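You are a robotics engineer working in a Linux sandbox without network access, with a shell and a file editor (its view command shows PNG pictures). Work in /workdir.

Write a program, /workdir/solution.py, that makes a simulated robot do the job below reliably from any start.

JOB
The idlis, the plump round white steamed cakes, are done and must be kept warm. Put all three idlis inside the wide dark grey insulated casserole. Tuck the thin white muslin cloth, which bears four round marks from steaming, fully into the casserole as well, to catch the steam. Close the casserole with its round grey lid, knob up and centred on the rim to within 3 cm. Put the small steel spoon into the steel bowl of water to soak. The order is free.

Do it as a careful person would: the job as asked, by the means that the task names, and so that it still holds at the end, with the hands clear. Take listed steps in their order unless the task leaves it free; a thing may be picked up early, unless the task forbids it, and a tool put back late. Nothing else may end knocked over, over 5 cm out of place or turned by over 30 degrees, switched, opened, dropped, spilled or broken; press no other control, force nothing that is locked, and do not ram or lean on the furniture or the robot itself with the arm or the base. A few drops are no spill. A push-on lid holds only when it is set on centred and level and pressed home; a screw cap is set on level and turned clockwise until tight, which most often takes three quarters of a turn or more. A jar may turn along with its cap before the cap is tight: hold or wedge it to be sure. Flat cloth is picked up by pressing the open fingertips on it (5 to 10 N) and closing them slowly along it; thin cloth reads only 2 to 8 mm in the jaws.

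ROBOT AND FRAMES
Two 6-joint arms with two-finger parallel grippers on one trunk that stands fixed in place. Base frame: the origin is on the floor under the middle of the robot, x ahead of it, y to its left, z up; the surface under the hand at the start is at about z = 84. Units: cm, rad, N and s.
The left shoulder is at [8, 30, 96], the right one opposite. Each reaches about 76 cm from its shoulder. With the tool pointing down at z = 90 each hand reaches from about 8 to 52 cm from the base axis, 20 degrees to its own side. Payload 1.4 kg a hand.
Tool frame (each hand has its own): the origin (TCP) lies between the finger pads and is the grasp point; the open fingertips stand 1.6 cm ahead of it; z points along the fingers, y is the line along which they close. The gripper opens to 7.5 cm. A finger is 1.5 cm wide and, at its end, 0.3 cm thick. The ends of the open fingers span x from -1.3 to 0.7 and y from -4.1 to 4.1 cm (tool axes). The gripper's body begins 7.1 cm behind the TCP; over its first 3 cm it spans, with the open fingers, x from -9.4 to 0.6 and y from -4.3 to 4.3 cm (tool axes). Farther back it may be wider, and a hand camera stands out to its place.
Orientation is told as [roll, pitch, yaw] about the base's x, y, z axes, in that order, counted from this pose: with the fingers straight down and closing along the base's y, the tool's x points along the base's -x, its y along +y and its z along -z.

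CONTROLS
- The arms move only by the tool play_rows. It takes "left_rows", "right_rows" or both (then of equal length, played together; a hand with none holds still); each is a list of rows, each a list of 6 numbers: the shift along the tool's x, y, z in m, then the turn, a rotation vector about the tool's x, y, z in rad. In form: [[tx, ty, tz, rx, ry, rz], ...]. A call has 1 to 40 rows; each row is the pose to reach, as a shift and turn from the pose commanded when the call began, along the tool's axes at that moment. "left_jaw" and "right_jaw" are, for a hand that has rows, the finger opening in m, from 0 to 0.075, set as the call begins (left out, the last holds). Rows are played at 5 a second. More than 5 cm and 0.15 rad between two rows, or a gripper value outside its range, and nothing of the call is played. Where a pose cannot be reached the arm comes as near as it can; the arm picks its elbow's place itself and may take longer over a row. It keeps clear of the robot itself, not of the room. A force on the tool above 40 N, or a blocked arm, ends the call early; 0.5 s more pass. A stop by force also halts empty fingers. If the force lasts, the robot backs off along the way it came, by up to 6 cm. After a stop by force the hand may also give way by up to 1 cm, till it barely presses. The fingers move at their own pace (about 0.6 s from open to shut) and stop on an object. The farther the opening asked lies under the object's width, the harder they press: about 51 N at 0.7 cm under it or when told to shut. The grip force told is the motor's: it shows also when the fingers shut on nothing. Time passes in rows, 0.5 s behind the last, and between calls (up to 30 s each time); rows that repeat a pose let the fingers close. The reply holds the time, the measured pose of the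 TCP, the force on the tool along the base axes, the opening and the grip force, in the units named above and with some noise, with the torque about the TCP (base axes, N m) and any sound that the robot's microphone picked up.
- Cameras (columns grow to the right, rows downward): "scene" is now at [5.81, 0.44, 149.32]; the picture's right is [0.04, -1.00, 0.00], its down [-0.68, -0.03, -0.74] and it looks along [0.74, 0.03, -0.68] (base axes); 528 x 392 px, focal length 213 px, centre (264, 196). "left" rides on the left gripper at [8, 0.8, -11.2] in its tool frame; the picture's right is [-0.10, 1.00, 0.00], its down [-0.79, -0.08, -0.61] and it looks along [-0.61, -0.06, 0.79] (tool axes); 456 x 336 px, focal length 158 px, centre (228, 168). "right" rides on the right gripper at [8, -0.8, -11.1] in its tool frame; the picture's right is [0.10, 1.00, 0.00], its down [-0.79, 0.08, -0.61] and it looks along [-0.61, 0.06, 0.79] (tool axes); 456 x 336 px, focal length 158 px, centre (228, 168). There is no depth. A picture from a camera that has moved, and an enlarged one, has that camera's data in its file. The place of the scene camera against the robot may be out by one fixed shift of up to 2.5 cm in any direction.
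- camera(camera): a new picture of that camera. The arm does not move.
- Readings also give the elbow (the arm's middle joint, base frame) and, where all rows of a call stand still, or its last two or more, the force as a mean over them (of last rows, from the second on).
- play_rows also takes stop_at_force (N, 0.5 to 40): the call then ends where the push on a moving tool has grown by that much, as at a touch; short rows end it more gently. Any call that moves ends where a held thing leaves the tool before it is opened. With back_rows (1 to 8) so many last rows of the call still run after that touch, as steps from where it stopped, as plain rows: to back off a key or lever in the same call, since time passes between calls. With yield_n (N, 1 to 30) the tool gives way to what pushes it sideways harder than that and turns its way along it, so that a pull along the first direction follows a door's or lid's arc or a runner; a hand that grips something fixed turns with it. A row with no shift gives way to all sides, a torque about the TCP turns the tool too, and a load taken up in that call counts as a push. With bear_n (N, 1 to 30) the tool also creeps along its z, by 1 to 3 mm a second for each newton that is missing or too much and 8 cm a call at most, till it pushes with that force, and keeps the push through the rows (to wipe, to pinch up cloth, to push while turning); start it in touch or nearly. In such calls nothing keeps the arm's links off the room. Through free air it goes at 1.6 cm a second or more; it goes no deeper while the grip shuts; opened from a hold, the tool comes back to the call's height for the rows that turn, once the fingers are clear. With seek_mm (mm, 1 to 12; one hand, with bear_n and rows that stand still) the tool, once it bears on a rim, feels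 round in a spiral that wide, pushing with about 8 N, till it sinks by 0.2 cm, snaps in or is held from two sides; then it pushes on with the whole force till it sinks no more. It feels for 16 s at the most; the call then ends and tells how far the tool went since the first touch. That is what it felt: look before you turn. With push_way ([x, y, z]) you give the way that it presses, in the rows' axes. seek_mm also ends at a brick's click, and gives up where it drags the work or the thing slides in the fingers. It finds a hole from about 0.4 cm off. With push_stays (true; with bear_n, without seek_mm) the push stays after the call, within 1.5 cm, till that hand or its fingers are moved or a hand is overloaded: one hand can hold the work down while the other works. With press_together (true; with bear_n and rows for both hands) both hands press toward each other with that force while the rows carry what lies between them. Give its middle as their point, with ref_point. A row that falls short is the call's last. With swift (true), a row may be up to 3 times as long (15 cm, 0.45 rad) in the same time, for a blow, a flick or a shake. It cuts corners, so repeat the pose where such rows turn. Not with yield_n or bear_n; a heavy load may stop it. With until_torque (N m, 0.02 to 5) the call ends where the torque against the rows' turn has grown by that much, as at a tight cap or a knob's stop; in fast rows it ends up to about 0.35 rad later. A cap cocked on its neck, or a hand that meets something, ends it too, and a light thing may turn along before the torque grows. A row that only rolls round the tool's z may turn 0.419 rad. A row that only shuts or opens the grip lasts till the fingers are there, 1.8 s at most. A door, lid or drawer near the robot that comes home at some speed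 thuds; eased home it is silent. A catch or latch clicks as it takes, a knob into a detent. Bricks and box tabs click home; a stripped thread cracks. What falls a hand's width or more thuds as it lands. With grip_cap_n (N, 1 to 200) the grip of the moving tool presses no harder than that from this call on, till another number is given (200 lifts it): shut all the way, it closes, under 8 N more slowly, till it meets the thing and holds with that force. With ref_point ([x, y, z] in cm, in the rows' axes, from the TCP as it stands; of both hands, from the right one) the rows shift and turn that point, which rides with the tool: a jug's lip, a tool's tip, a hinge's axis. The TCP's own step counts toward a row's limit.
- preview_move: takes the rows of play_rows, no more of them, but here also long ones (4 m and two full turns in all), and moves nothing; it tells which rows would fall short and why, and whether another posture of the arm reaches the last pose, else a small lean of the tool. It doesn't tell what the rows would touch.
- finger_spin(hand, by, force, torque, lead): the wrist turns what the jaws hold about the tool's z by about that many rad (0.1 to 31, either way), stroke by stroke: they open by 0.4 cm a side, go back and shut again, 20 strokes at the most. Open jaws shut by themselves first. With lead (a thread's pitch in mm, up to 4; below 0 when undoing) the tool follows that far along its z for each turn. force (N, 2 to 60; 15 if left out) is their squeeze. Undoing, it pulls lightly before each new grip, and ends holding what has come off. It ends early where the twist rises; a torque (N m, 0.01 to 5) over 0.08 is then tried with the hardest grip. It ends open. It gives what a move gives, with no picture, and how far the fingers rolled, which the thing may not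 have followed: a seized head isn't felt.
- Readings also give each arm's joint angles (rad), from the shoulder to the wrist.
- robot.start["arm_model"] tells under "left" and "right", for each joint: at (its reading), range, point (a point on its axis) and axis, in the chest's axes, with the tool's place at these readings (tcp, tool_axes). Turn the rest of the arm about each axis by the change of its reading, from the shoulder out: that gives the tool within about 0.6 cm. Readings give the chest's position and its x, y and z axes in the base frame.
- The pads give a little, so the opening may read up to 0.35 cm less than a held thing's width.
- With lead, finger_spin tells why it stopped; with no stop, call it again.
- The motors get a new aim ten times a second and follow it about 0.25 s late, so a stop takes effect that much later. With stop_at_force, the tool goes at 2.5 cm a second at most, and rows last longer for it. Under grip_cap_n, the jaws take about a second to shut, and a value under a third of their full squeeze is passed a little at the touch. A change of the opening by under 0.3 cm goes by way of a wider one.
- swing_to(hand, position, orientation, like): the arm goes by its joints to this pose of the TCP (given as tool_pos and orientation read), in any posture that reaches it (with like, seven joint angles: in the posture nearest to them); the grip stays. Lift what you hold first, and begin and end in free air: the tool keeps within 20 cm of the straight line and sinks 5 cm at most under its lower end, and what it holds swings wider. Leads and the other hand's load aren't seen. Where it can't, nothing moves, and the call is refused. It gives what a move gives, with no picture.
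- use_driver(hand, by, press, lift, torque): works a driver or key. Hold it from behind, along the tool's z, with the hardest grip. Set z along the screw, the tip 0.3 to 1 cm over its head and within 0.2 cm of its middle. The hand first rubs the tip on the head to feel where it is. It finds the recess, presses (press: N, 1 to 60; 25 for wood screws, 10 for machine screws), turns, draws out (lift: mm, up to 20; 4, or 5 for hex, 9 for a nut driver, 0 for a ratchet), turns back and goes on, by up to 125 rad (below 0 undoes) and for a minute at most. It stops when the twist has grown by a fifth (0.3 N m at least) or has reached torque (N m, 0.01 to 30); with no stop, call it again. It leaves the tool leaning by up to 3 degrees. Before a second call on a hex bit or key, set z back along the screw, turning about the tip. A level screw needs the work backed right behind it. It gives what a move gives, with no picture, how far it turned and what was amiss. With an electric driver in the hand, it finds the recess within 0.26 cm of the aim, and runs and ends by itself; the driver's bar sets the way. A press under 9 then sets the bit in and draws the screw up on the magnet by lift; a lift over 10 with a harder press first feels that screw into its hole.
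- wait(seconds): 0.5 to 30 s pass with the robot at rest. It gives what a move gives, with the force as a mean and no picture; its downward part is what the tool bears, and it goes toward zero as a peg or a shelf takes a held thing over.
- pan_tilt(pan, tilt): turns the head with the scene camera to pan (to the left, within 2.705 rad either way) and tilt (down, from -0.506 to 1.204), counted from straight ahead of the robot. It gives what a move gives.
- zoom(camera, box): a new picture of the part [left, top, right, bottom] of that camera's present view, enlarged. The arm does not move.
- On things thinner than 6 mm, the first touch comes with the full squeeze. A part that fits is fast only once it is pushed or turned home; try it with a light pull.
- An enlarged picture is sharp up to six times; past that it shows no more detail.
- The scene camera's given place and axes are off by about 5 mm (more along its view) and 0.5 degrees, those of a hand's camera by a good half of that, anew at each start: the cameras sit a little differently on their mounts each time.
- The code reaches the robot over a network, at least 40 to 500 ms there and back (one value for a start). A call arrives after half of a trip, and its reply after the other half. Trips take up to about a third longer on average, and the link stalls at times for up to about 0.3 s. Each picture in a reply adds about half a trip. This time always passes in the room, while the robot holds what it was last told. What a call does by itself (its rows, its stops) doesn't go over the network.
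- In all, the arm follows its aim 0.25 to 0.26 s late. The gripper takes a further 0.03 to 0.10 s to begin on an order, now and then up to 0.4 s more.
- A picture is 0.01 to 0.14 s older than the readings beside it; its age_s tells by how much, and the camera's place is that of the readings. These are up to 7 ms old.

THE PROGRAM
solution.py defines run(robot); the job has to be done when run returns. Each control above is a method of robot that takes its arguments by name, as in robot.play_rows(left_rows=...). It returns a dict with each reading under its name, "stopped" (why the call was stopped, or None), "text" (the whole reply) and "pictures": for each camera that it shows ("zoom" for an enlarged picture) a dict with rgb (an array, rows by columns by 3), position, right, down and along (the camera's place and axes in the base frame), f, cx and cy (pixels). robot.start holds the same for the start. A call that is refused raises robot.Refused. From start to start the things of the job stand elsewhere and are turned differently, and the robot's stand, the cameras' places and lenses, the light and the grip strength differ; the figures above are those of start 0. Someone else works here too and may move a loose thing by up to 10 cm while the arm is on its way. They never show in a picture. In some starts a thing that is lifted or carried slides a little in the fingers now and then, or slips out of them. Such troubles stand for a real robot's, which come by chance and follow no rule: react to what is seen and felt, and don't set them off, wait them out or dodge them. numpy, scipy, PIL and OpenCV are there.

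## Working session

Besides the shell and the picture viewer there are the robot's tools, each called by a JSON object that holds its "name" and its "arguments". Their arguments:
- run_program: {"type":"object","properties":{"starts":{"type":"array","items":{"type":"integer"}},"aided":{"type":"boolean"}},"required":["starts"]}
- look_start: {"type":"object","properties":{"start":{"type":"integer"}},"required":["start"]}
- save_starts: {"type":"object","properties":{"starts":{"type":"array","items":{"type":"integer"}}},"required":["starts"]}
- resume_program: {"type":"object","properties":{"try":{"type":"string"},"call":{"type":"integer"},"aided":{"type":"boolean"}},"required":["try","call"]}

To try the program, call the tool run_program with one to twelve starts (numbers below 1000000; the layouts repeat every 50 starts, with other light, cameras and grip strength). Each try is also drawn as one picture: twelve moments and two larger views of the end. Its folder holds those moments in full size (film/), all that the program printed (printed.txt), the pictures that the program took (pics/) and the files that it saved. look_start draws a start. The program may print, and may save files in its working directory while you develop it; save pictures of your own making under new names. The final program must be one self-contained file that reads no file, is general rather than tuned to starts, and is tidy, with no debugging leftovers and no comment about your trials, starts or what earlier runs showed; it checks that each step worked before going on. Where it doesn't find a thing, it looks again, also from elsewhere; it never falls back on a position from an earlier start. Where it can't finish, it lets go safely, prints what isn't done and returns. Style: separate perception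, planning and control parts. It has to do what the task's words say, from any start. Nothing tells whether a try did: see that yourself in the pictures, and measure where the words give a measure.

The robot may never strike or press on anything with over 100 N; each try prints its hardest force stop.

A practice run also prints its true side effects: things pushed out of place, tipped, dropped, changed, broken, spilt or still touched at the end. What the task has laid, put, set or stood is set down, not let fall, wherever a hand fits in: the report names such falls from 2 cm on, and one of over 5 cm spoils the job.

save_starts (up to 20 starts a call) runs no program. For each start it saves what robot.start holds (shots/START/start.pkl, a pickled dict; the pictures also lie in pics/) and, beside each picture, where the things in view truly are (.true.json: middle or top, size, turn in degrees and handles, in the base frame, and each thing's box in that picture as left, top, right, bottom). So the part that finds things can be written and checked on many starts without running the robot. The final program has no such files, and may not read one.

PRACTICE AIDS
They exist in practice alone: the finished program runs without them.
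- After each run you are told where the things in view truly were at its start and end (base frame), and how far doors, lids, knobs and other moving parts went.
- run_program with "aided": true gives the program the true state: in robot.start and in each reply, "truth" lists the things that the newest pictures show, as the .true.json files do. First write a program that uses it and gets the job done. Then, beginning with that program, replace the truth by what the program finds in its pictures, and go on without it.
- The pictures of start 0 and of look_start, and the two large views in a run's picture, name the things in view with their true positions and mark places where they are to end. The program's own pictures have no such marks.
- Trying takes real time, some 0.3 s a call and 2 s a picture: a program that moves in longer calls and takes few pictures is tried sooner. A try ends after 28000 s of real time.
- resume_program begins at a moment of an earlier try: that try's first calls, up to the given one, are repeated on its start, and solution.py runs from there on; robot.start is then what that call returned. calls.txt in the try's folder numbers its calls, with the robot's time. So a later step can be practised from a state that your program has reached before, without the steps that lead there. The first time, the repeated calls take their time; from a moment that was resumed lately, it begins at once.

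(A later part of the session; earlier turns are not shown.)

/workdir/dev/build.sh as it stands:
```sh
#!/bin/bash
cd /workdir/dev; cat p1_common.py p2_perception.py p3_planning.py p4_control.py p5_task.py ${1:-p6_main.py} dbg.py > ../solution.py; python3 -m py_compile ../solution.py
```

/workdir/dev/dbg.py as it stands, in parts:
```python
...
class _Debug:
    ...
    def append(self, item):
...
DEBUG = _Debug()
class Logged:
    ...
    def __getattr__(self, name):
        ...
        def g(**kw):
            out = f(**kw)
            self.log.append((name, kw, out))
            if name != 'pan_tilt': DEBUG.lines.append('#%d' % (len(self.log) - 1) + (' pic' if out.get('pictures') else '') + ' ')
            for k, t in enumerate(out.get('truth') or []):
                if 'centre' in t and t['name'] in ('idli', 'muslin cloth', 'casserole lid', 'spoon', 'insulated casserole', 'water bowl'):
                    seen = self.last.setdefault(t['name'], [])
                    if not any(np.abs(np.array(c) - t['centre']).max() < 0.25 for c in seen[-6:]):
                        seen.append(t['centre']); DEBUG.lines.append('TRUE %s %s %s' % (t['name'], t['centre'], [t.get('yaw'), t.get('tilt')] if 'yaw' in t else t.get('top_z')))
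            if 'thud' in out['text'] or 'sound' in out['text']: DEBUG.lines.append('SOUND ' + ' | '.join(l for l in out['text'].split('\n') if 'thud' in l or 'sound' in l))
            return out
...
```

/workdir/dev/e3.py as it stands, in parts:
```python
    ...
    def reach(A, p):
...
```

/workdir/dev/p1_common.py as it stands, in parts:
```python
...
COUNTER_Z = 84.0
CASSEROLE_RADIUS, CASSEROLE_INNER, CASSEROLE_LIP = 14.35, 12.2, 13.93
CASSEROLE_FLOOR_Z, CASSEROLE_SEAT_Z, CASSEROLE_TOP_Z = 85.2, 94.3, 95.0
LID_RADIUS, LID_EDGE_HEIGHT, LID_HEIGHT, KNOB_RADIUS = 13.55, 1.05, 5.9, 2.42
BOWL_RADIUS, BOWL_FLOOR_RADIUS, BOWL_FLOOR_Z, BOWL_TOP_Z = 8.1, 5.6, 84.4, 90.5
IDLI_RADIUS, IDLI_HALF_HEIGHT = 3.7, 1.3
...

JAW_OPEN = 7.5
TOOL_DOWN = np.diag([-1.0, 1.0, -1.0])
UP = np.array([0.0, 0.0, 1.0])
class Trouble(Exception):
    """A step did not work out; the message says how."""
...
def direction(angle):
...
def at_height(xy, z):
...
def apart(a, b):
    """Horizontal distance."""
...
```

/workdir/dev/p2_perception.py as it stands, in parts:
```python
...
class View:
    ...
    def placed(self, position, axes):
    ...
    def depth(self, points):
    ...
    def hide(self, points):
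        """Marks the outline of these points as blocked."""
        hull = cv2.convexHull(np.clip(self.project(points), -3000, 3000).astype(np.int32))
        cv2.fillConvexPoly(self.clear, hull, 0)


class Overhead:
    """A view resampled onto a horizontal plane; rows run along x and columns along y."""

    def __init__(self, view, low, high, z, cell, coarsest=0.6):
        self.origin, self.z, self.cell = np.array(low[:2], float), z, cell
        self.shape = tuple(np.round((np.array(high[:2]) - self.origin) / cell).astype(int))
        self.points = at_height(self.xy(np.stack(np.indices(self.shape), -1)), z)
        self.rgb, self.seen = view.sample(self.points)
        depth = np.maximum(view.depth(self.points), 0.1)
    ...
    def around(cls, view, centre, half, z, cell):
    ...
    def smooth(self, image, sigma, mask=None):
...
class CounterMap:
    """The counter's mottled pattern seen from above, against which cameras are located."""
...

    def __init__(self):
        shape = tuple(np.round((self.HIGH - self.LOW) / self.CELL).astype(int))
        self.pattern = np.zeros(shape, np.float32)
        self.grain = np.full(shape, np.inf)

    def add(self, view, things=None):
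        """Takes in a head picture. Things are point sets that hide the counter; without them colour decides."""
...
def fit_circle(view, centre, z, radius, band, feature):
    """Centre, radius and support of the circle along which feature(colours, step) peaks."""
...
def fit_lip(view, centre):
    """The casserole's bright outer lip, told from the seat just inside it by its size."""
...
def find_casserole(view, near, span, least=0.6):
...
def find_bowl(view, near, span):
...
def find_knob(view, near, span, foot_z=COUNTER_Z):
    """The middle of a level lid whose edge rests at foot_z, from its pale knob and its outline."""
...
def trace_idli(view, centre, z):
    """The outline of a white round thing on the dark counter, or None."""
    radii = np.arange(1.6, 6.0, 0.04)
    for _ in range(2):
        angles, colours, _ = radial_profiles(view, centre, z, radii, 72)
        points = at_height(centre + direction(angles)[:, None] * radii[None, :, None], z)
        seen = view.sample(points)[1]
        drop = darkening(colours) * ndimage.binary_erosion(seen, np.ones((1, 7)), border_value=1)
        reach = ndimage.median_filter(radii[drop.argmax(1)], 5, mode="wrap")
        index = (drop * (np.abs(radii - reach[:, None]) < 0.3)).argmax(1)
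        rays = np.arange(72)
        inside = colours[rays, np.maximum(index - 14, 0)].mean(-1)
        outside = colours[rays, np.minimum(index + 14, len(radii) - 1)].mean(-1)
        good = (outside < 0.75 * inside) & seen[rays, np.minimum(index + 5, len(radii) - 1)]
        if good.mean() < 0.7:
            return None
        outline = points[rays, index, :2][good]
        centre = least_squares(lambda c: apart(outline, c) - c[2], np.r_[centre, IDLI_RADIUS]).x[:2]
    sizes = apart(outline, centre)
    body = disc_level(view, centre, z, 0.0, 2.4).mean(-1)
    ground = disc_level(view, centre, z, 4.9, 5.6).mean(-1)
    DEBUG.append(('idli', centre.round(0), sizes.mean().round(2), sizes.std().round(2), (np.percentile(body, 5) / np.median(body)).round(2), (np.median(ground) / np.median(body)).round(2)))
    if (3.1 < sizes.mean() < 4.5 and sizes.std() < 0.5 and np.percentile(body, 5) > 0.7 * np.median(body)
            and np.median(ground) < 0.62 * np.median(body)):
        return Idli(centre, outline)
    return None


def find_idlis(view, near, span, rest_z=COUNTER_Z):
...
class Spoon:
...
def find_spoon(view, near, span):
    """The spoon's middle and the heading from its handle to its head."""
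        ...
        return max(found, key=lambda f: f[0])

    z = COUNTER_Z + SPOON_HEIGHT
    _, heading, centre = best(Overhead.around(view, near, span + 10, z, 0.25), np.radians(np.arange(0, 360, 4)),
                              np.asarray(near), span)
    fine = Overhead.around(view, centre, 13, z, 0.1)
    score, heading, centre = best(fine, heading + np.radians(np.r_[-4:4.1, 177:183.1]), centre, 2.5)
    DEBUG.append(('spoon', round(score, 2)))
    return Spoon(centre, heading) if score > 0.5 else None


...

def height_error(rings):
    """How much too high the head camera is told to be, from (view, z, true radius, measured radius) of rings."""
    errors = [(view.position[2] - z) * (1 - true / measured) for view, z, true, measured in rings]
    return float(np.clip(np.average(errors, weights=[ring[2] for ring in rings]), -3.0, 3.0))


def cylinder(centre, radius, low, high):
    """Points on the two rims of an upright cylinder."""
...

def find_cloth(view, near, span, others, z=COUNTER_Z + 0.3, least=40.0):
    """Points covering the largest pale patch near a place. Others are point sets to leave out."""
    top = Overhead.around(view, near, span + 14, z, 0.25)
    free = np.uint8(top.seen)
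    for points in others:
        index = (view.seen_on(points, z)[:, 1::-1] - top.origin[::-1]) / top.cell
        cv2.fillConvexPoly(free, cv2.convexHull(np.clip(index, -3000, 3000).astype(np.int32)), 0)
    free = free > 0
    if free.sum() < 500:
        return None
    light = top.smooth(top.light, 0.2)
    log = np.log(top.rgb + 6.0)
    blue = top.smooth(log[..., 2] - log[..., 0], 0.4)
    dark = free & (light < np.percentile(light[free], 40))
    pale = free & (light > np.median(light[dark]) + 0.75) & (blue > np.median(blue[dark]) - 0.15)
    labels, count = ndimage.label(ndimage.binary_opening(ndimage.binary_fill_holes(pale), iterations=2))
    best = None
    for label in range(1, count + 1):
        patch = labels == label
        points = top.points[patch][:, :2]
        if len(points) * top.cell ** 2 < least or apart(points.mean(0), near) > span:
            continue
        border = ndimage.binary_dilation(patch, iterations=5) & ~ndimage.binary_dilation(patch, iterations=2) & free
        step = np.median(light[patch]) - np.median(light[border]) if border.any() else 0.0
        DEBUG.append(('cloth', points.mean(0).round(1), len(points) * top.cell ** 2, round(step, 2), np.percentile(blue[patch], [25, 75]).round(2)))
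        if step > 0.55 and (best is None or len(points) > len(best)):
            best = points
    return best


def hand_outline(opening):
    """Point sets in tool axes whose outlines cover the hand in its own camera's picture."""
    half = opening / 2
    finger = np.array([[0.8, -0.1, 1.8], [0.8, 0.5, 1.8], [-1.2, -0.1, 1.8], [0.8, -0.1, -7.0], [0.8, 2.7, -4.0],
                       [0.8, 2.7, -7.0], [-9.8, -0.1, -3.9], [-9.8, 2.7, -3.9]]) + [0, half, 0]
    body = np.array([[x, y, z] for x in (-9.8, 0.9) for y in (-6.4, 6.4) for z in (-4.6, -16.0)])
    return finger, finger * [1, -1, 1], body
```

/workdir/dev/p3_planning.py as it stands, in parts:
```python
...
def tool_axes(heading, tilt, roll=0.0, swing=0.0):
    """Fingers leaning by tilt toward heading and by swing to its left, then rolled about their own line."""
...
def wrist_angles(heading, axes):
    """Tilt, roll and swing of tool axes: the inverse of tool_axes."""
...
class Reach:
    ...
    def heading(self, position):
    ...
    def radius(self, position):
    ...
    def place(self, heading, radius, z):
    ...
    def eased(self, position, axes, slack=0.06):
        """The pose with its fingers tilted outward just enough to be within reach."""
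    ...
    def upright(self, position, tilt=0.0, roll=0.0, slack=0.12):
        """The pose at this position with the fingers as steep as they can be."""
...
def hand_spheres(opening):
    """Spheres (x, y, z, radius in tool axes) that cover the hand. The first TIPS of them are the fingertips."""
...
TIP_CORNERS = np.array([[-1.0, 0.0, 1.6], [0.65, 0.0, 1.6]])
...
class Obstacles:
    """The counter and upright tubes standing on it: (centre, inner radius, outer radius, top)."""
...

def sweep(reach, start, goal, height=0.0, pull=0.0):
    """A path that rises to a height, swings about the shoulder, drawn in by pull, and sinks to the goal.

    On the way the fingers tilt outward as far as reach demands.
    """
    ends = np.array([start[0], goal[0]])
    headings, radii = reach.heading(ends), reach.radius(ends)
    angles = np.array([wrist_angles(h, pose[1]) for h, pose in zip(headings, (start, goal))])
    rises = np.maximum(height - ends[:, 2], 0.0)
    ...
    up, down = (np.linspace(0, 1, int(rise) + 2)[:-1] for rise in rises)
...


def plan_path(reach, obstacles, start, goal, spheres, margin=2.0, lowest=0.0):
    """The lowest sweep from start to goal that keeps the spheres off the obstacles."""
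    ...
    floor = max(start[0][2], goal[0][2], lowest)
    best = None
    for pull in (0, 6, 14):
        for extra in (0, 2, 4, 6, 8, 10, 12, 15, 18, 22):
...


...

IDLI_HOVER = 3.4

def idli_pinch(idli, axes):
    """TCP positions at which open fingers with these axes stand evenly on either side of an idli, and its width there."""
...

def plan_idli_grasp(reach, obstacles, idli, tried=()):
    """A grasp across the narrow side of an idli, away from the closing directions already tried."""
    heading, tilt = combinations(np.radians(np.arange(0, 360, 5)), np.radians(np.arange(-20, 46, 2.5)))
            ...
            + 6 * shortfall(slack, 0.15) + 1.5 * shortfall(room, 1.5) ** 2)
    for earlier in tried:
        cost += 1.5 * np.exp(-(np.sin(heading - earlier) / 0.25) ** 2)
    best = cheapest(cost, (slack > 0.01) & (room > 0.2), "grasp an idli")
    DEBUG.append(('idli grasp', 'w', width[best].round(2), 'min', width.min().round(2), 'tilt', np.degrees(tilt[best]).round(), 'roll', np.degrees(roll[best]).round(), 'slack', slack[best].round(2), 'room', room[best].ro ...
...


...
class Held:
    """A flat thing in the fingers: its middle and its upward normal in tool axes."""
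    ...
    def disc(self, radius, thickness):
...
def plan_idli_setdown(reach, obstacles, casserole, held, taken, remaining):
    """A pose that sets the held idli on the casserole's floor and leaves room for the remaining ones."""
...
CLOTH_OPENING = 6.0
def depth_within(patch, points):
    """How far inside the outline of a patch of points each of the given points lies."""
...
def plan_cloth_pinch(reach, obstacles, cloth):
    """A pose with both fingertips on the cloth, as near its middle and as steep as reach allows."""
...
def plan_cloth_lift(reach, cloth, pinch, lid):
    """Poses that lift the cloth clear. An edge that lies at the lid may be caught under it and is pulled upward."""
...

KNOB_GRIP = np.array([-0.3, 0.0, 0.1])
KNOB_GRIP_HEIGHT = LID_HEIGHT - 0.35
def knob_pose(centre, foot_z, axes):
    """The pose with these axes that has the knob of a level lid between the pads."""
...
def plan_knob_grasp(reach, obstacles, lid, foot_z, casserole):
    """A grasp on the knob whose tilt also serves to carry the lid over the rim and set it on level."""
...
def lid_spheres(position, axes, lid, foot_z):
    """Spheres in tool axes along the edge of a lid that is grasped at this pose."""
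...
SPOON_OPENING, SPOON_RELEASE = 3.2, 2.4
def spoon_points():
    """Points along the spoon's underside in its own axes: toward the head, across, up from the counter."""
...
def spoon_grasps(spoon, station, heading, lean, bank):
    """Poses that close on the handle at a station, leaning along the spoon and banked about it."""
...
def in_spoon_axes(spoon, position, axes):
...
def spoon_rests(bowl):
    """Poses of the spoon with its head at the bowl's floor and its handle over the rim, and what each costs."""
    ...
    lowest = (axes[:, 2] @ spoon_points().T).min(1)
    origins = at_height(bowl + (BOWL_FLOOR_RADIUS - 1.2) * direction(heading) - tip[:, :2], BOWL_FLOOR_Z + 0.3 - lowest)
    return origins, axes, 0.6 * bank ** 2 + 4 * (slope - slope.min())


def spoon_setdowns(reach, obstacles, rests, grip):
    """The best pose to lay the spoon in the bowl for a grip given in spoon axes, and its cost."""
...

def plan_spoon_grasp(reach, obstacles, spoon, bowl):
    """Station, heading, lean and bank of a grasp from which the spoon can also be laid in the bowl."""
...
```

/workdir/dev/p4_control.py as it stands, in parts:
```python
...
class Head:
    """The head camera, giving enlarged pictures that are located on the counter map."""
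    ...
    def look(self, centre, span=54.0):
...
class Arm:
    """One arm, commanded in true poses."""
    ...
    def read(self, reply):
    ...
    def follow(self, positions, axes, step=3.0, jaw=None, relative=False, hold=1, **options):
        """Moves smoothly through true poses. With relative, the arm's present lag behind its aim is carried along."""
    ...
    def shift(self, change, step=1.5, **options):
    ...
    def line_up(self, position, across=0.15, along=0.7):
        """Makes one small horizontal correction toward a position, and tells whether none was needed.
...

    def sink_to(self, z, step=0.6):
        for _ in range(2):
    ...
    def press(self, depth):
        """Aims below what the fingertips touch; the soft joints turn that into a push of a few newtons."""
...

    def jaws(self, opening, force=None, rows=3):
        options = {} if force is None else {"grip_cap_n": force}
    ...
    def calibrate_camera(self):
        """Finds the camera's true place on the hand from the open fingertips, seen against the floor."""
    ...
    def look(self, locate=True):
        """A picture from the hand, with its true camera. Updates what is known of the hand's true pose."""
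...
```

View /workdir/runs/013_start1/film.png

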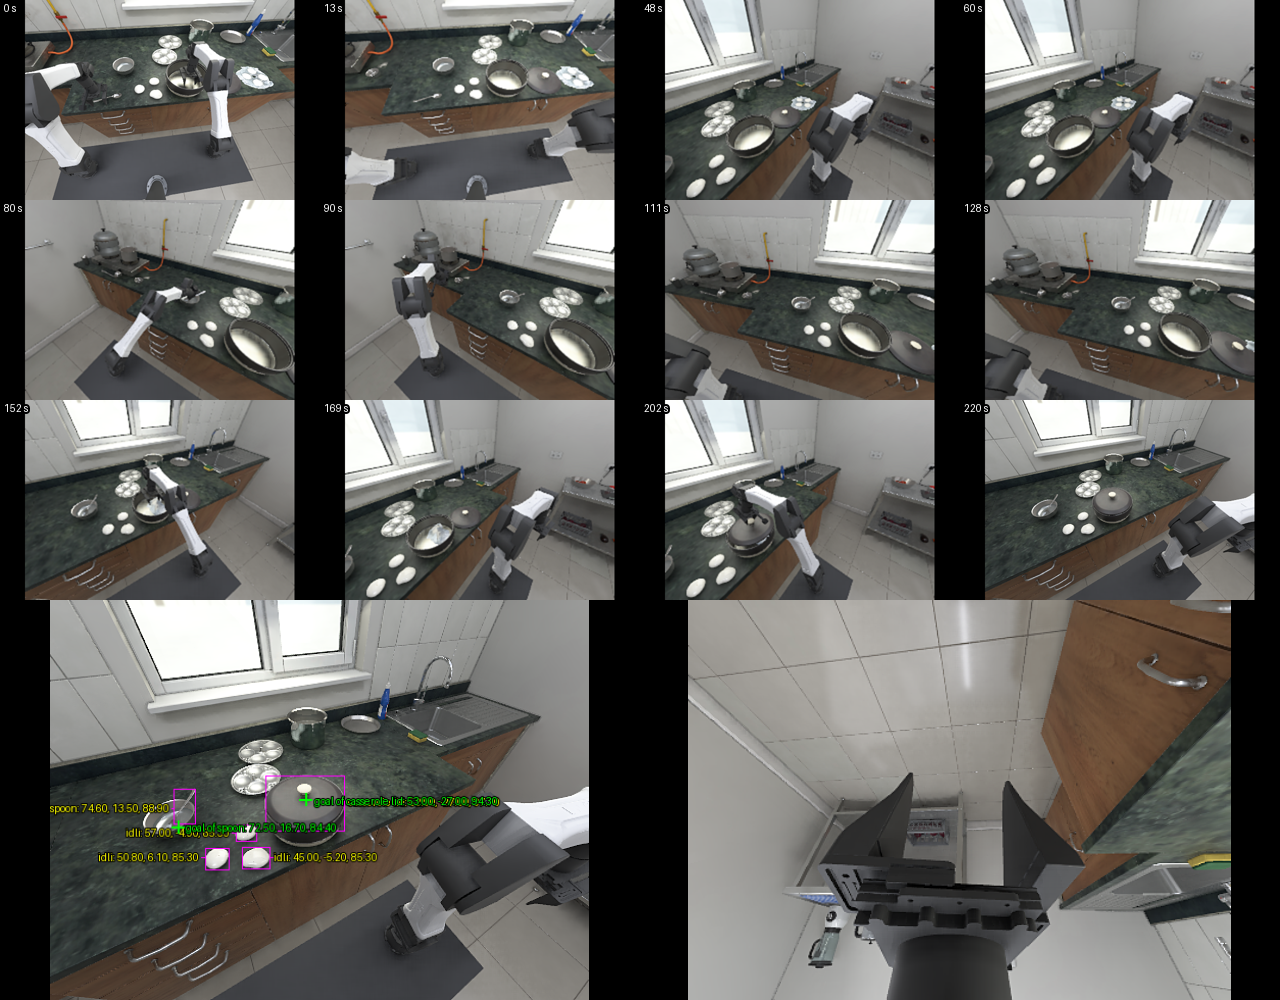

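```bash
cd /workdir/dev; P=../runs/013_start1/pics; python3 mont.py 3 1 $P/048_zoom.png $P/085_zoom.png $P/113_zoom.png $P/091_right.png $P/093_right.png $P/105_zoom.png $P/028_left.png $P/033_left.png $P/042_left.png
```

```text
(no output)
```

View /workdir/pics/m.png

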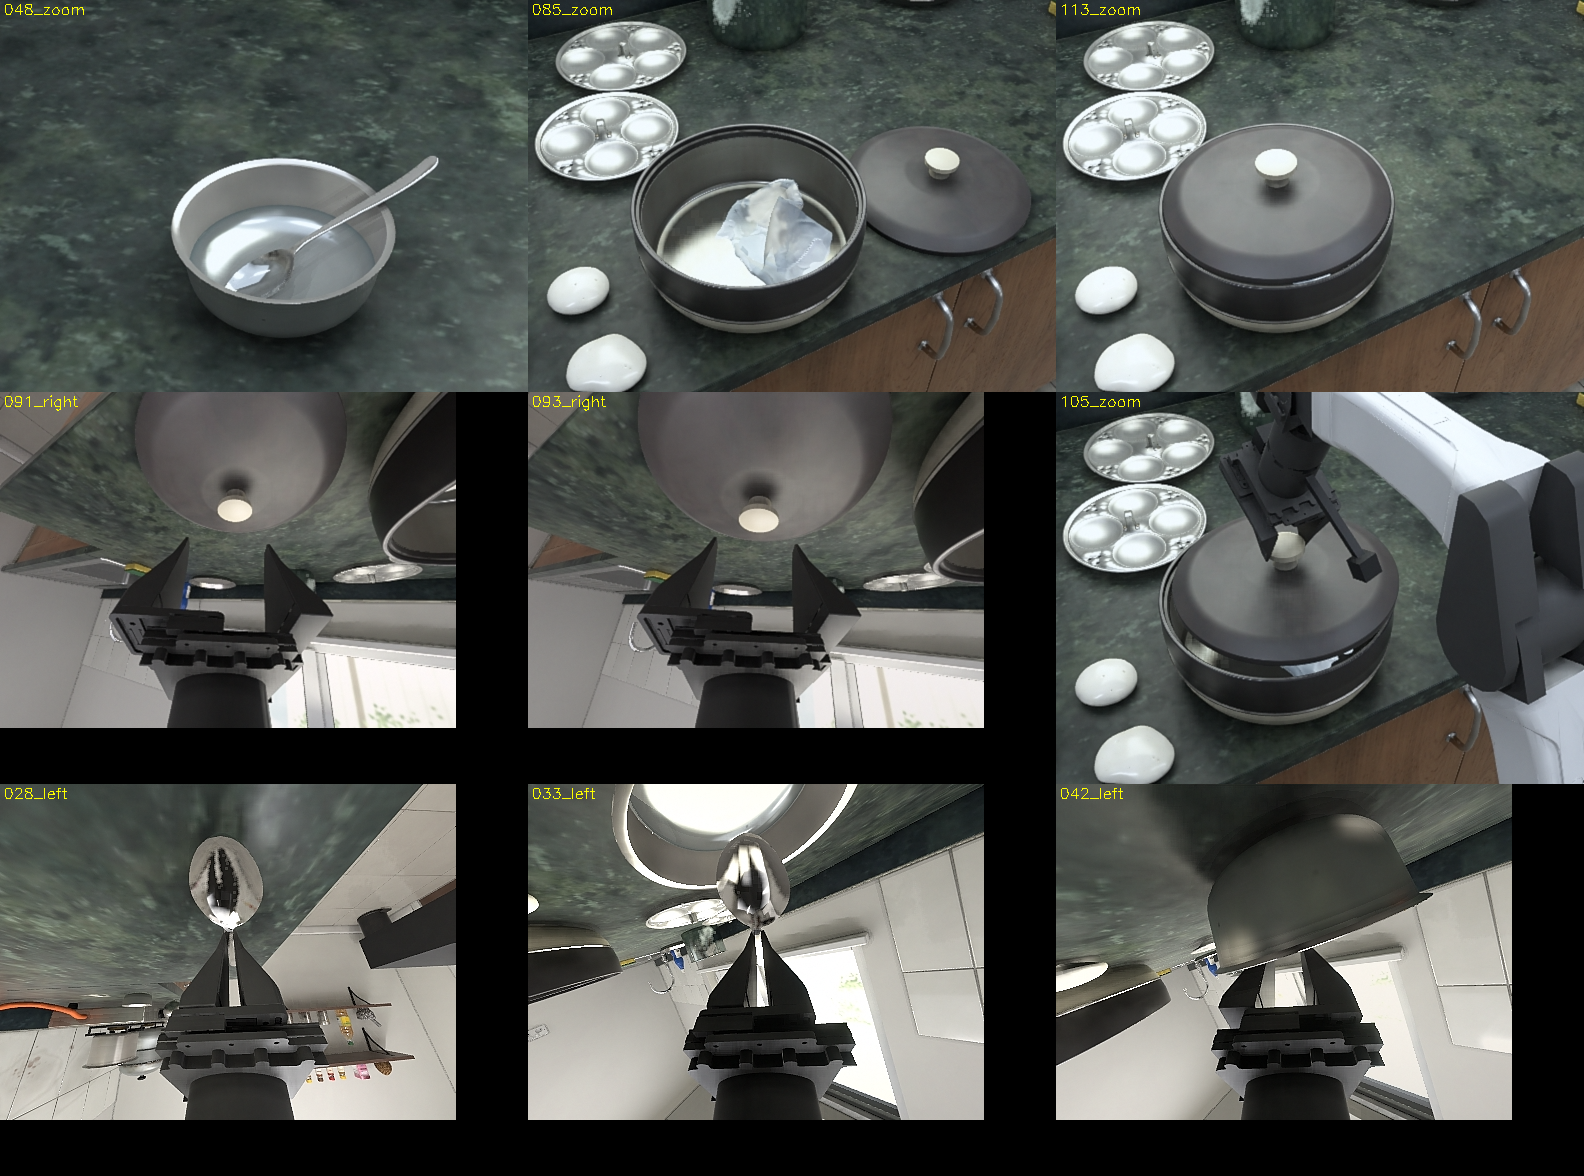

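```bash
cd /workdir/dev && python3 - <<'EOF'
s=open('p2_perception.py').read()
s=s.replace('''        cv2.fillConvexPoly(self.clear, hull, 0)
''','''        cv2.fillConvexPoly(self.clear, hull, 0)

    def without(self, things):
        """A copy in which the things, given as point sets, are blocked."""
        other = copy.copy(self)
        other.clear = self.clear.copy()
        for points in things:
            if (self.depth(points) > 1.0).sum() > 2:
                other.hide(points[self.depth(points) > 1.0])
        return other
''')
old=s[s.index("def find_cloth("):s.index("def hand_outline(")]
s=s.replace(old,'''def pale_patches(view, near, span):
    """The large pale patches on the counter, each as the points covering it and how much it looks like muslin."""
    top = Overhead.around(view, near, span + 14, COUNTER_Z + 0.3, 0.25)
    if top.seen.sum() < 500:
        return []
    light = top.smooth(top.light, 0.2)
    log = np.log(top.rgb + 6.0)
    blue = top.smooth(log[..., 2] - log[..., 0], 0.4)
    dark = top.seen & (light < np.percentile(light[top.seen], 40))
    pale = top.seen & (light > np.median(light[dark]) + 0.75) & (blue > np.median(blue[dark]) - 0.15)
    labels, count = ndimage.label(ndimage.binary_opening(ndimage.binary_fill_holes(pale), iterations=2))
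    patches = []
    for label in range(1, count + 1):
        patch = labels == label
        points = top.points[patch][:, :2]
        if len(points) * top.cell ** 2 < 70.0 or apart(points.mean(0), near) > span:
            continue
        border = ndimage.binary_dilation(patch, iterations=5) & ~ndimage.binary_dilation(patch, iterations=2) & top.seen
        step = np.median(light[patch]) - np.median(light[border]) if border.any() else 0.0
        rough = np.mean(np.abs(light - top.smooth(light, 0.8, patch))[patch])
        DEBUG.append(('pale', points.mean(0).round(1), len(points) * top.cell ** 2, round(step, 2), 'rough %.3f' % rough, (np.percentile(blue[patch], [25, 75]) - np.median(blue[dark])).round(2)))
        if step > 0.55:
            patches.append((points, np.percentile(blue[patch], 75) - 2 * rough))
    return patches


''')
s+='''

def place_of(thing):
    return np.atleast_2d(getattr(thing, "centre", thing)).mean(0)


def search(finder, sights):
    """The first find in a list of (view, middle of its area), measured again in the view that faces it best."""
    for view, middle in sights:
        found = finder(view, middle, SIGHT_SPAN)
        if found is not None:
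            best = min(sights, key=lambda sight: apart(sight[1], place_of(found)))[0]
            better = None if best is view else finder(best, place_of(found), 3.0)
            return found if better is None else better
    return None


class Scene:
    """Where the things of the job were last seen."""

    def __init__(self):
        self.casserole = self.bowl = self.lid = self.spoon = self.cloth = None
        self.lid_foot = COUNTER_Z
        self.idlis, self.stowed, self.clutter = [], [], None

    def solids(self):
        """Point sets around the casserole, the lid and the bowl."""
        shapes = [(self.casserole, CASSEROLE_RADIUS + 0.3, COUNTER_Z, CASSEROLE_TOP_Z),
                  (self.bowl, BOWL_RADIUS + 0.3, COUNTER_Z, BOWL_TOP_Z),
                  (self.lid, LID_RADIUS + 0.2, self.lid_foot, self.lid_foot + 1.4),
                  (self.lid, KNOB_RADIUS + 0.5, self.lid_foot, self.lid_foot + LID_HEIGHT)]
        return [cylinder(*shape) for shape in shapes if shape[0] is not None]

    def things(self):
        """Point sets around everything that is known to cover the counter."""
        things = self.solids() + [cylinder(idli.centre, IDLI_RADIUS + 0.6, COUNTER_Z, COUNTER_Z + 2) for idli in self.idlis]
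        return things + [at_height(patch, COUNTER_Z + 0.3) for patch in [self.cloth] + self.clutter if patch is not None]

    def update(self, sights):
        """Finds everything anew in sights that run from the left of the counter to its right."""
        self.casserole = search(find_casserole, sights[::-1])
        self.bowl = search(find_bowl, sights)
        self.find_lid(sights[::-1])
        sights = [(view.without(self.solids()), middle) for view, middle in sights]
        self.idlis = []
        seen = [(apart(idli.centre, middle), idli) for view, middle in sights for idli in find_idlis(view, middle, SIGHT_SPAN)]
        for _, idli in sorted(seen, key=lambda pair: pair[0]):
            if all(apart(idli.centre, other.centre) > 4 for other in self.idlis):
                self.idlis.append(idli)
        idlis = [cylinder(idli.centre, IDLI_RADIUS + 0.6, COUNTER_Z, COUNTER_Z + 2) for idli in self.idlis]
        self.find_cloth([(view.without(idlis), middle) for view, middle in sights])
        self.spoon = search(find_spoon, [(view.without(self.things()), middle) for view, middle in sights[:2]])
        DEBUG.append(('scene', 'cas', self.casserole, 'lid', self.lid, self.lid_foot, 'bowl', self.bowl, 'sp', self.spoon and (self.spoon.centre, round(np.degrees(self.spoon.heading))), 'idli', np.round([i.centre for i in self.idlis], 1).tolist(), 'cloth', None if self.cloth is None else self.cloth.mean(0)))

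    def find_lid(self, sights):
        if self.casserole is not None:
            view = min(sights, key=lambda sight: apart(sight[1], self.casserole))[0]
            self.lid, self.lid_foot = find_knob(view, self.casserole, 8.0, CASSEROLE_SEAT_Z), CASSEROLE_SEAT_Z
            if self.lid is not None:
                return
        self.lid, self.lid_foot = search(find_knob, sights), COUNTER_Z

    def find_cloth(self, sights):
        """The cloth is the likeliest pale patch; the others at the first look are the kitchen's steelware."""
        patches = [patch for view, middle in sights for patch in pale_patches(view, middle, SIGHT_SPAN)]
        patches = [patch for patch in patches if all(apart(place_of(patch[0]), place_of(c)) > 8 for c in self.clutter or [])]
        self.cloth = None
        if patches:
            likeliest = place_of(max(patches, key=lambda patch: patch[1])[0])
            self.cloth = max((points for points, _ in patches if apart(place_of(points), likeliest) < 10), key=len)
        if self.clutter is None:
            self.clutter = [points for points, _ in patches if apart(place_of(points), likeliest) >= 10]

    def spot_idli(self, view, idli):
        """The spot methods update a thing from a close picture and tell how far it has moved, or None if unseen."""
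        others = [other for other in self.idlis if other is not idli]
        seen = [found for found in find_idlis(view.without(self.solids()), idli.centre, 13.0)
                if all(apart(found.centre, other.centre) > 3.5 for other in others)]
        if not seen:
            return None
        found = min(seen, key=lambda f: apart(f.centre, idli.centre))
        moved = apart(found.centre, idli.centre)
        idli.centre, idli.outline = found.centre, found.outline
        return moved

    def spot(self, name, found):
        if found is None:
            DEBUG.append(('unseen', name))
            return None
        moved = apart(place_of(found), place_of(getattr(self, name)))
        DEBUG.append(('spot', name, place_of(found), 'moved', moved))
        setattr(self, name, found)
        return moved
'''
s=s.replace("3.1 < sizes.mean() < 4.5 and sizes.std() < 0.5","2.8 < sizes.mean() < 4.5 and sizes.std() < 0.8")
open('p2_perception.py','w').write(s)

s=open('p1_common.py').read()
s=s.replace("JAW_OPEN = 7.5\n","IDLI_COUNT = 3\n\nJAW_OPEN = 7.5\nSIGHT_SPAN = 30.0\n")
open('p1_common.py','w').write(s)

s=open('p3_planning.py').read()
s=s.replace('''def sweep(reach''','''def obstacles_in(scene, without=None):
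    """The scene's obstacles, leaving out one idli, the "lid" or just its "knob"."""
    tubes = [(idli.centre, 0, apart(idli.outline, idli.centre).max(), COUNTER_Z + 2 * IDLI_HALF_HEIGHT)
             for idli in scene.idlis if idli is not without]
    if scene.casserole is not None:
        tubes += [(scene.casserole, CASSEROLE_INNER, CASSEROLE_RADIUS, CASSEROLE_TOP_Z),
                  (scene.casserole, 0, CASSEROLE_RADIUS, CASSEROLE_FLOOR_Z)]
        tubes += [(scene.casserole + spot, 0, IDLI_RADIUS - 0.6, CASSEROLE_FLOOR_Z + 2 * IDLI_HALF_HEIGHT)
                  for spot in scene.stowed]
    if scene.lid is not None and without != "lid":
        tubes += [(scene.lid, 0, LID_RADIUS, scene.lid_foot + 1.8), (scene.lid, 0, 9.0, scene.lid_foot + 3.2)]
        if without != "knob":
            tubes.append((scene.lid, 0, KNOB_RADIUS, scene.lid_foot + LID_HEIGHT))
    if scene.bowl is not None:
        tubes += [(scene.bowl, BOWL_FLOOR_RADIUS + 0.2, BOWL_RADIUS, COUNTER_Z + 2.5),
                  (scene.bowl, BOWL_RADIUS - 1.0, BOWL_RADIUS + 0.1, BOWL_TOP_Z)]
    return Obstacles(tubes)


def sweep(reach''')
s=s.replace('''    best = None
    for pull in (0, 6, 14):''','''    wide = abs(reach.heading(start[0]) - reach.heading(goal[0])) > 1.1
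    inward = 0.35 * wide * abs(reach.radius(start[0]) - reach.radius(goal[0]))
    best = None
    for pull in (inward, inward + 6, inward + 12):''')
s=s.replace("def plan_idli_grasp(reach, obstacles, idli, tried=()):\n    \"\"\"A grasp across the narrow side of an idli, away from the closing directions already tried.\"\"\"","def plan_idli_grasp(reach, obstacles, idli):\n    \"\"\"A grasp across the narrow side of an idli.\"\"\"")
s=s.replace('''    for earlier in tried:
        cost += 1.5 * np.exp(-(np.sin(heading - earlier) / 0.25) ** 2)
''','')
s=s.replace("(BOWL_FLOOR_RADIUS - 1.2) * direction","(BOWL_FLOOR_RADIUS - 0.9) * direction")
open('p3_planning.py','w').write(s)

s=open('p4_control.py').read()
s=s.replace('''    def sink_to(''','''    def glide(self, poses, step=2.0):
        """Moves through poses on direct lines, tilting the fingers where reach demands it."""
        poses = [self.reach.eased(*pose, 0.02) for pose in poses]
        legs = [sweep(self.reach, start, goal) for start, goal in zip([self.pose] + poses, poses)]
        return self.follow(*(np.concatenate([leg[part][1:] for leg in legs]) for part in (0, 1)), step)

    def sink_to(''')
open('p4_control.py','w').write(s)
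EOF
cat > p5_task.py <<'EOF'


# --------------------------------------------------------------------------- the job

SECTORS = ((60.0, 30.0), (58.0, 0.0), (56.0, -32.0), (55.0, -70.0))


@dataclass
class Load:
    """What a hand holds: the least opening that tells it is there, and how to put it back."""
    name: str
    least: float
    taken_at: tuple
    spheres: np.ndarray = None


class Job:
    def __init__(self, robot):
        self.refused = robot.Refused
        self.counter, self.scene = CounterMap(), Scene()
        self.head = Head(robot, self.counter)
        self.left, self.right = (Arm(robot, side, self.counter) for side in ("left", "right"))
        self.load = None
        self.cloth_in = self.spoon_in = False

    # ---- moving

    def check_load(self, arm):
        if self.load is not None and arm.opening < self.load.least:
            name, self.load = self.load.name, None
            raise Trouble(f"the {name} is not in the fingers")

    def move(self, arm, motion):
        """Runs a motion, which tells whether it got through. One stopped by a load's slide is taken up again."""
        for _ in range(4):
            done = motion()
            if not done and self.load is not None:
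                slid = "left the tool" in str(arm.stopped)
                arm.jaws(0.0, rows=2)
                self.check_load(arm)
                if slid:
                    continue
            if not done:
                break
            self.check_load(arm)
            return
        raise Trouble(f"the {arm.side} arm was stopped on its way")

    def travel(self, arm, goal, step=3.0, jaw=None, without=None, **options):
        """Takes the hand, with what it holds, to a pose on a path clear of the known things."""
        spheres = hand_spheres(max(arm.opening, jaw or 0))
        if self.load is not None and self.load.spheres is not None:
            spheres = np.r_[spheres, self.load.spheres]
        obstacles, goal = obstacles_in(self.scene, without), arm.reach.eased(*goal, 0.02)

        def motion():
            positions, axes = plan_path(arm.reach, obstacles, arm.pose, goal, spheres, **options)
            return arm.follow(positions[1:], axes[1:], step, jaw)

        self.move(arm, motion)

    def glide(self, arm, pose, step=2.0):
        self.move(arm, lambda: arm.glide([pose], step))

    def lift(self, arm, height, step=1.0):
        position, axes = arm.pose
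        self.glide(arm, (position + height * UP, axes), step)

    def park(self, arm, heading=1.8):
        """Takes the hand off the counter and out of the head camera's sight."""
        position = arm.reach.place(heading if arm is self.left else -heading, 25.0, 102.0)
        if np.linalg.norm(arm.pose[0] - position) > 4:
            self.travel(arm, arm.reach.upright(position, 0.25), step=4.0, lowest=102.0)

    def approach(self, arm, plan, spot, stages, jaw, without=None):
        """Nears a grasp in stages (up, back), looking after each and following a thing that has been moved."""
        stage = 0
        for _ in range(len(stages) + 4):
            position, axes = plan()
            up, back = stages[stage]
            self.travel(arm, (position + up * UP - back * axes[:, 2], axes), 2.0 if stage else 4.0, jaw, without, margin=1.5)
            moved = spot(arm.look())
            if moved is not None and moved > 2.0:
                stage = max(stage - 1, 0)
            elif stage + 1 < len(stages):
                stage += 1
            elif moved is None:
                raise Trouble("a thing is not where it was seen")
            else:
                return position, axes
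        raise Trouble("a thing does not stay in its place")

    def carry_to(self, arm, plan, hover, spot, step, without=None):
        """Carries the load until it hovers over its goal, following the vessel if that has been moved."""
        for _ in range(4):
            position, axes = plan()
            self.travel(arm, hover(position, axes), step, without=without, margin=2.5)
            view = arm.look()
            moved = spot(view)
            if moved is None:
                raise Trouble("the vessel is not where it was seen")
            if moved < 0.7:
                return position, axes
        raise Trouble("the vessel does not stay in its place")

    def release(self, arm, opening, rows=3):
        self.check_load(arm)
        self.load = None
        arm.jaws(opening, force=200, rows=rows)

    def let_go(self, arm):
        """After trouble: puts what is still held back where it was taken, and opens the hand."""
        if self.load is not None:
            try:
                self.travel(arm, self.load.taken_at, 1.5, without=self.load.name, margin=1.5)
            except Trouble as trouble:
                print(f"Could not put it back: {trouble}.")
                if self.load is not None:
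                    arm.shift((COUNTER_Z - arm.pose[0][2]) * UP, 0.5, stop_at_force=12.0)
        self.load = None
        arm.jaws(min(arm.opening + 3.5, JAW_OPEN), force=200)

    # ---- looking

    def prepare(self):
        for arm in (self.right, self.left):
            self.park(arm)
            if not arm.calibrate_camera():
                self.park(arm, 2.1)
                arm.calibrate_camera()
        self.map_counter()

    def map_counter(self):
        """Maps the counter, corrects the head camera's height by the known sizes of things, and finds them."""
        views = [None] * len(SECTORS)
        for i in np.argsort([abs(y) for _, y in SECTORS]):
            views[i] = self.head.look(SECTORS[i])
            self.counter.add(views[i])
        sights = list(zip(views, SECTORS))
        rings = []
        for finder, measure, order in ((find_casserole, measure_casserole, -1), (find_bowl, measure_bowl, 1), (find_knob, measure_lid, -1)):
            centre = search(finder, sights[::order])
            if centre is not None:
                rings.append(measure(min(sights, key=lambda sight: apart(sight[1], centre))[0], centre))
        error = height_error(rings) if rings else 0.0
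        DEBUG.append(('height error', error, [round(height_error([r]), 2) for r in rings]))
        foot = at_height(views[1].position, COUNTER_Z)
        scale = 1 - error / (views[1].position[2] - COUNTER_Z)
        self.head.shift, self.head.located = np.array([0.0, 0.0, -error]), None
        views = [view.placed(foot + scale * (view.position - foot), view.axes) for view in views]
        self.scene.update(list(zip(views, SECTORS)))
        self.counter.forget()
        for view in views:
            self.counter.add(view, self.scene.things())

    def look_around(self):
        sights = [(self.head.look(middle), middle) for middle in SECTORS]
        self.scene.update(sights)
        for view, _ in sights:
            self.counter.add(view, self.scene.things())

    def head_view(self, place):
        return self.head.look(min(SECTORS, key=lambda middle: apart(middle, place)))

    def spot_casserole(self, view=None):
        near = self.scene.casserole
        found = find_casserole(self.head_view(near), near, 13.0, 0.35)
        if found is None and view is not None:
            found = find_casserole(view, near, 13.0, 0.35)
        return self.scene.spot("casserole", found)

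    def spot_bowl(self, view):
        near = self.scene.bowl
        found = find_bowl(self.head_view(near), near, 12.0)
        return self.scene.spot("bowl", find_bowl(view, near, 12.0) if found is None else found)

    # ---- the steps

    def pick_idli(self, arm, idli):
        scene = self.scene
        self.approach(arm, lambda: plan_idli_grasp(arm.reach, obstacles_in(scene, idli), idli),
                      lambda view: scene.spot_idli(view, idli), [(6.0, 9.0), (IDLI_HOVER, 0.0)], JAW_OPEN, idli)
        for _ in range(4):
            if arm.line_up(idli_pinch(idli, arm.pose[1])[0]):
                break
            if scene.spot_idli(arm.look(), idli) is None:
                raise Trouble("the idli is not where it was seen")
        arm.sink_to(idli_pinch(idli, arm.pose[1])[0][2] - 0.1)
        arm.jaws(0.0, force=IDLI_GRIP, rows=2)
        position, axes = arm.pose
        held = Held((axes.T @ (at_height(idli.centre, COUNTER_Z + IDLI_HALF_HEIGHT) - position)) * [1, 0, 1], axes.T @ UP)
        self.load = Load("idli", 1.0, arm.pose, held.disc(IDLI_RADIUS + 0.3, IDLI_HALF_HEIGHT))
        self.check_load(arm)
        scene.idlis = [other for other in scene.idlis if other is not idli]
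        return held

    def stow_idli(self):
        arm, scene = self.right, self.scene
        self.head_view(scene.casserole)
        held = self.pick_idli(arm, min(scene.idlis, key=lambda idli: arm.reach.radius(idli.centre)))
        position, axes = self.carry_to(
            arm, lambda: plan_idli_setdown(arm.reach, obstacles_in(scene), scene.casserole, held,
                                           [scene.casserole + spot for spot in scene.stowed], len(scene.idlis)),
            lambda position, axes: (at_height(position, CASSEROLE_TOP_Z + 5.0), axes), self.spot_casserole, 3.5)
        self.travel(arm, (position, axes), 2.5, margin=1.0)
        self.release(arm, JAW_OPEN)
        scene.stowed.append((position + axes @ held.middle)[:2] - scene.casserole)

    def pinch_cloth(self, arm):
        scene = self.scene

        def spot(view):
            patches = pale_patches(view.without(scene.solids()), place_of(scene.cloth), 16.0)
            if not patches:
                return None
            seen = max((points for points, _ in patches), key=len)
            stray = np.mean(depth_within(scene.cloth, seen) < -1.5)
            DEBUG.append(('cloth stray', stray, len(seen) / len(scene.cloth)))
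            return scene.spot("cloth", seen) if stray > 0.08 else 0.0

        position, axes = self.approach(arm, lambda: plan_cloth_pinch(arm.reach, obstacles_in(scene), scene.cloth), spot,
                                       [(6.0, 9.0), (3.0, 2.0)], CLOTH_OPENING)
        self.glide(arm, (position + 0.5 * UP, axes), 1.0)
        arm.sink_to(position[2])
        arm.press(3.5)
        for _ in range(4):
            if arm.opening > 0.9:
                arm.jaws(0.0, force=6.0, rows=2)
        arm.jaws(0.0, force=200, rows=2)
        self.load = Load("cloth", 0.08, (position + UP, axes))
        self.check_load(arm)
        return arm.pose[0] + arm.pose[1] @ TIP_CORNERS[1]

    def tuck_cloth(self):
        arm, scene = self.right, self.scene
        pinch = self.pinch_cloth(arm)
        for pose in plan_cloth_lift(arm.reach, scene.cloth, pinch, scene.lid):
            self.glide(arm, pose, 1.5)
        height = arm.pose[0][2]
        for _ in range(3):
            way = plan_cloth_laying(arm.reach, scene.casserole, height)
            self.glide(arm, way[0], 2.5)
            moved = self.spot_casserole()
            if moved is None:
                raise Trouble("the casserole is not where it was seen")
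            if moved < 1.0:
                break
        for pose in way[1:]:
            self.glide(arm, pose, 1.5)
        self.release(arm, 5.0, rows=5)
        self.lift(arm, 8.0, 1.5)
        self.cloth_in = True

    def close_lid(self):
        arm, scene = self.right, self.scene
        position, axes = self.approach(
            arm, lambda: plan_knob_grasp(arm.reach, obstacles_in(scene, "knob"), scene.lid, scene.lid_foot, scene.casserole),
            lambda view: scene.spot("lid", find_knob(view, scene.lid, 12.0, scene.lid_foot)), [(3.0, 9.0), (1.5, 5.0)], JAW_OPEN)
        position, axes = knob_pose(scene.lid, scene.lid_foot, axes)
        self.glide(arm, (position, axes), 1.0)
        arm.look()
        for _ in range(2):
            if arm.line_up(position, 0.25, 0.5):
                break
        arm.sink_to(position[2])
        arm.jaws(0.0, force=200, rows=4)
        self.load = Load("lid", 1.8, arm.pose, lid_spheres(*arm.pose, scene.lid, scene.lid_foot))
        self.check_load(arm)
        wrist = wrist_angles(arm.reach.heading(arm.pose[0]), arm.pose[1])
        self.lift(arm, 4.0)
        position, axes = self.carry_to(
            arm, lambda: knob_pose(scene.casserole, CASSEROLE_SEAT_Z, tool_axes(arm.reach.heading(scene.casserole), *wrist)),
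            lambda position, axes: (position + 5.5 * UP, axes), self.spot_casserole, 2.0, "lid")
        self.move(arm, lambda: arm.follow(position + 2.0 * UP, axes, 0.8, relative=True))
        for _ in range(3):
            if arm.line_up(position, 0.2, 0.4):
                break
        self.move(arm, lambda: arm.shift((position[2] - 2.5 - arm.pose[0][2]) * UP, 0.5, hold=2))
        self.move(arm, lambda: arm.stir(0.9))
        self.release(arm, JAW_OPEN, rows=4)
        scene.lid, scene.lid_foot = scene.casserole, CASSEROLE_SEAT_Z
        self.glide(arm, (position - 5 * axes[:, 2] + 2 * UP, axes), 1.5)

    def soak_spoon(self):
        arm, scene = self.left, self.scene
        grasp = []

        def plan():
            grasp[:] = plan_spoon_grasp(arm.reach, obstacles_in(scene), scene.spoon, scene.bowl)
            return spoon_grasps(scene.spoon, *grasp)

        def spot(view):
            before = scene.spoon
            moved = scene.spot("spoon", find_spoon(view.without(scene.things()), before.centre, 12.0))
            return moved and moved + 8 * np.linalg.norm(direction(scene.spoon.heading) - direction(before.heading))

        self.head_view(scene.bowl)
        self.approach(arm, plan, spot, [(5.0, 7.0), (3.5, 0.0)], SPOON_OPENING)
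        position, _ = spoon_grasps(scene.spoon, *grasp)
        for _ in range(3):
            if arm.line_up(position, 0.25, 0.7):
                break
        arm.sink_to(position[2] - 0.2)
        arm.jaws(0.0, force=200, rows=4)
        grip = in_spoon_axes(scene.spoon, *arm.pose)
        points = (spoon_points() - grip[0]) @ grip[1]
        self.load = Load("spoon", 0.1, arm.pose, np.c_[points, np.full(len(points), 0.3)])
        self.check_load(arm)
        self.lift(arm, 4.0)
        position, axes = self.carry_to(arm, lambda: plan_spoon_setdown(arm.reach, obstacles_in(scene), scene.bowl, grip),
                                       lambda position, axes: (position + 8 * UP - 2 * axes[:, 2], axes), self.spot_bowl, 2.5)
        self.glide(arm, (position + 3.0 * UP, axes), 1.0)
        self.move(arm, lambda: arm.follow(position, axes, 0.6, relative=True))
        self.release(arm, SPOON_RELEASE, rows=4)
        self.glide(arm, (position - 5 * axes[:, 2] + 0.5 * UP, axes), 1.0)
        self.spoon_in = True

    # ---- the whole

    def attempt(self, arm, step):
        """Runs a step, then clears the hand and looks at what came of it."""
        DEBUG.append(('=====', step.__name__))
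        try:
            step()
        except (Trouble, self.refused) as trouble:
            print(f"Trouble: {trouble}.")
            DEBUG.append(('TROUBLE', trouble))
            self.let_go(arm)
        self.park(arm)
        self.look_around()

    def work(self):
        scene = self.scene
        self.prepare()
        for _ in range(8):
            if scene.idlis:
                self.attempt(self.right, self.stow_idli)
        if True:
            self.travel(self.right, (at_height(scene.casserole + [4, 0], 104.0), tool_axes(0.0, 0.3)), jaw=JAW_OPEN)
            self.right.look()
            self.park(self.right)
        for _ in range(4):
            if scene.cloth is not None:
                self.attempt(self.right, self.tuck_cloth)
        for _ in range(4):
            if scene.lid is not None and (scene.lid_foot == COUNTER_Z or apart(scene.lid, scene.casserole) > 1.5):
                self.attempt(self.right, self.close_lid)
        for _ in range(4):
            if scene.spoon is not None and not self.spoon_in:
                self.attempt(self.left, self.soak_spoon)
EOF
cat > p6_main.py <<'EOF'


def run(robot):
    Job(robot).work()
EOF
python3 - <<'EOF'
s=open('p2_perception.py').read()
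s=s.replace('''    def __init__(self):
        shape = tuple(np.round((self.HIGH''','''    def __init__(self):
        self.forget()

    def forget(self):
        shape = tuple(np.round((self.HIGH''')
s=s.replace('''def height_error(''','''def measure_casserole(view, centre):
    """The measure functions give a ring's view, height, true radius and measured radius."""
    return view, CASSEROLE_TOP_Z, CASSEROLE_LIP, fit_lip(view, centre)[1]


def measure_bowl(view, centre):
    return view, BOWL_TOP_Z, BOWL_RADIUS, fit_circle(view, centre, BOWL_TOP_Z, BOWL_RADIUS, 0.5, darkening)[1]


def measure_lid(view, centre):
    z = COUNTER_Z + LID_EDGE_HEIGHT
    return view, z, LID_RADIUS, fit_circle(view, centre, z, LID_RADIUS, 0.8, greening)[1]


def height_error(''')
s=s.replace("return Spoon(centre, heading) if score > 0.5 else None","return Spoon(centre, heading) if score > 0.65 else None")
open('p2_perception.py','w').write(s)
s=open('p3_planning.py').read()
s=s.replace('''KNOB_GRIP = ''','''def plan_cloth_laying(reach, casserole, height):
    """Poses that let the hanging cloth down on one side of the casserole and lay it across the idlis."""
    across = direction(reach.heading(casserole) + np.pi / 2)
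    way = [(2.5, height), (2.5, CASSEROLE_TOP_Z + 7.0), (-3.0, CASSEROLE_FLOOR_Z + 5.6)]
    return [reach.upright(at_height(casserole + side * across, z), 0.1, slack=0.1) for side, z in way]


KNOB_GRIP = ''',1)
s=s.replace('''def plan_spoon_grasp(''','''def plan_spoon_setdown(reach, obstacles, bowl, grip):
    pose, cost = spoon_setdowns(reach, obstacles, spoon_rests(bowl), grip)
    if not np.isfinite(cost):
        raise Trouble("the hand finds no way to lay the spoon in the bowl")
    return pose


def plan_spoon_grasp(''')
s=s.replace("IDLI_HOVER = 3.4","IDLI_HOVER, IDLI_GRIP = 3.4, 4.0")
open('p3_planning.py','w').write(s)
s=open('p4_control.py').read()
s=s.replace('''    def jaws(''','''    def stir(self, radius):
        """Goes once round a small horizontal circle and back to its middle."""
        position, axes = self.pose
        share = np.linspace(0, 1, 40)
        ring = (radius * np.minimum(5 * np.minimum(share, 1 - share), 1))[:, None] * direction(3.4 * np.pi * share)
        return self.follow(position + at_height(ring, 0.0), np.repeat([axes], 40, 0), 0.5, relative=True)

    def jaws(''')
open('p4_control.py','w').write(s)
s=open('dbg.py').read()
s=s.replace("[t.get('yaw'), t.get('tilt')] if 'yaw' in t else t.get('top_z')","[t.get('yaw'), t.get('tilt')] if 'yaw' in t else t.get('top_z')")
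open('dbg.py','w').write(s)
EOF
./build.sh
```

```text
(no output)
```

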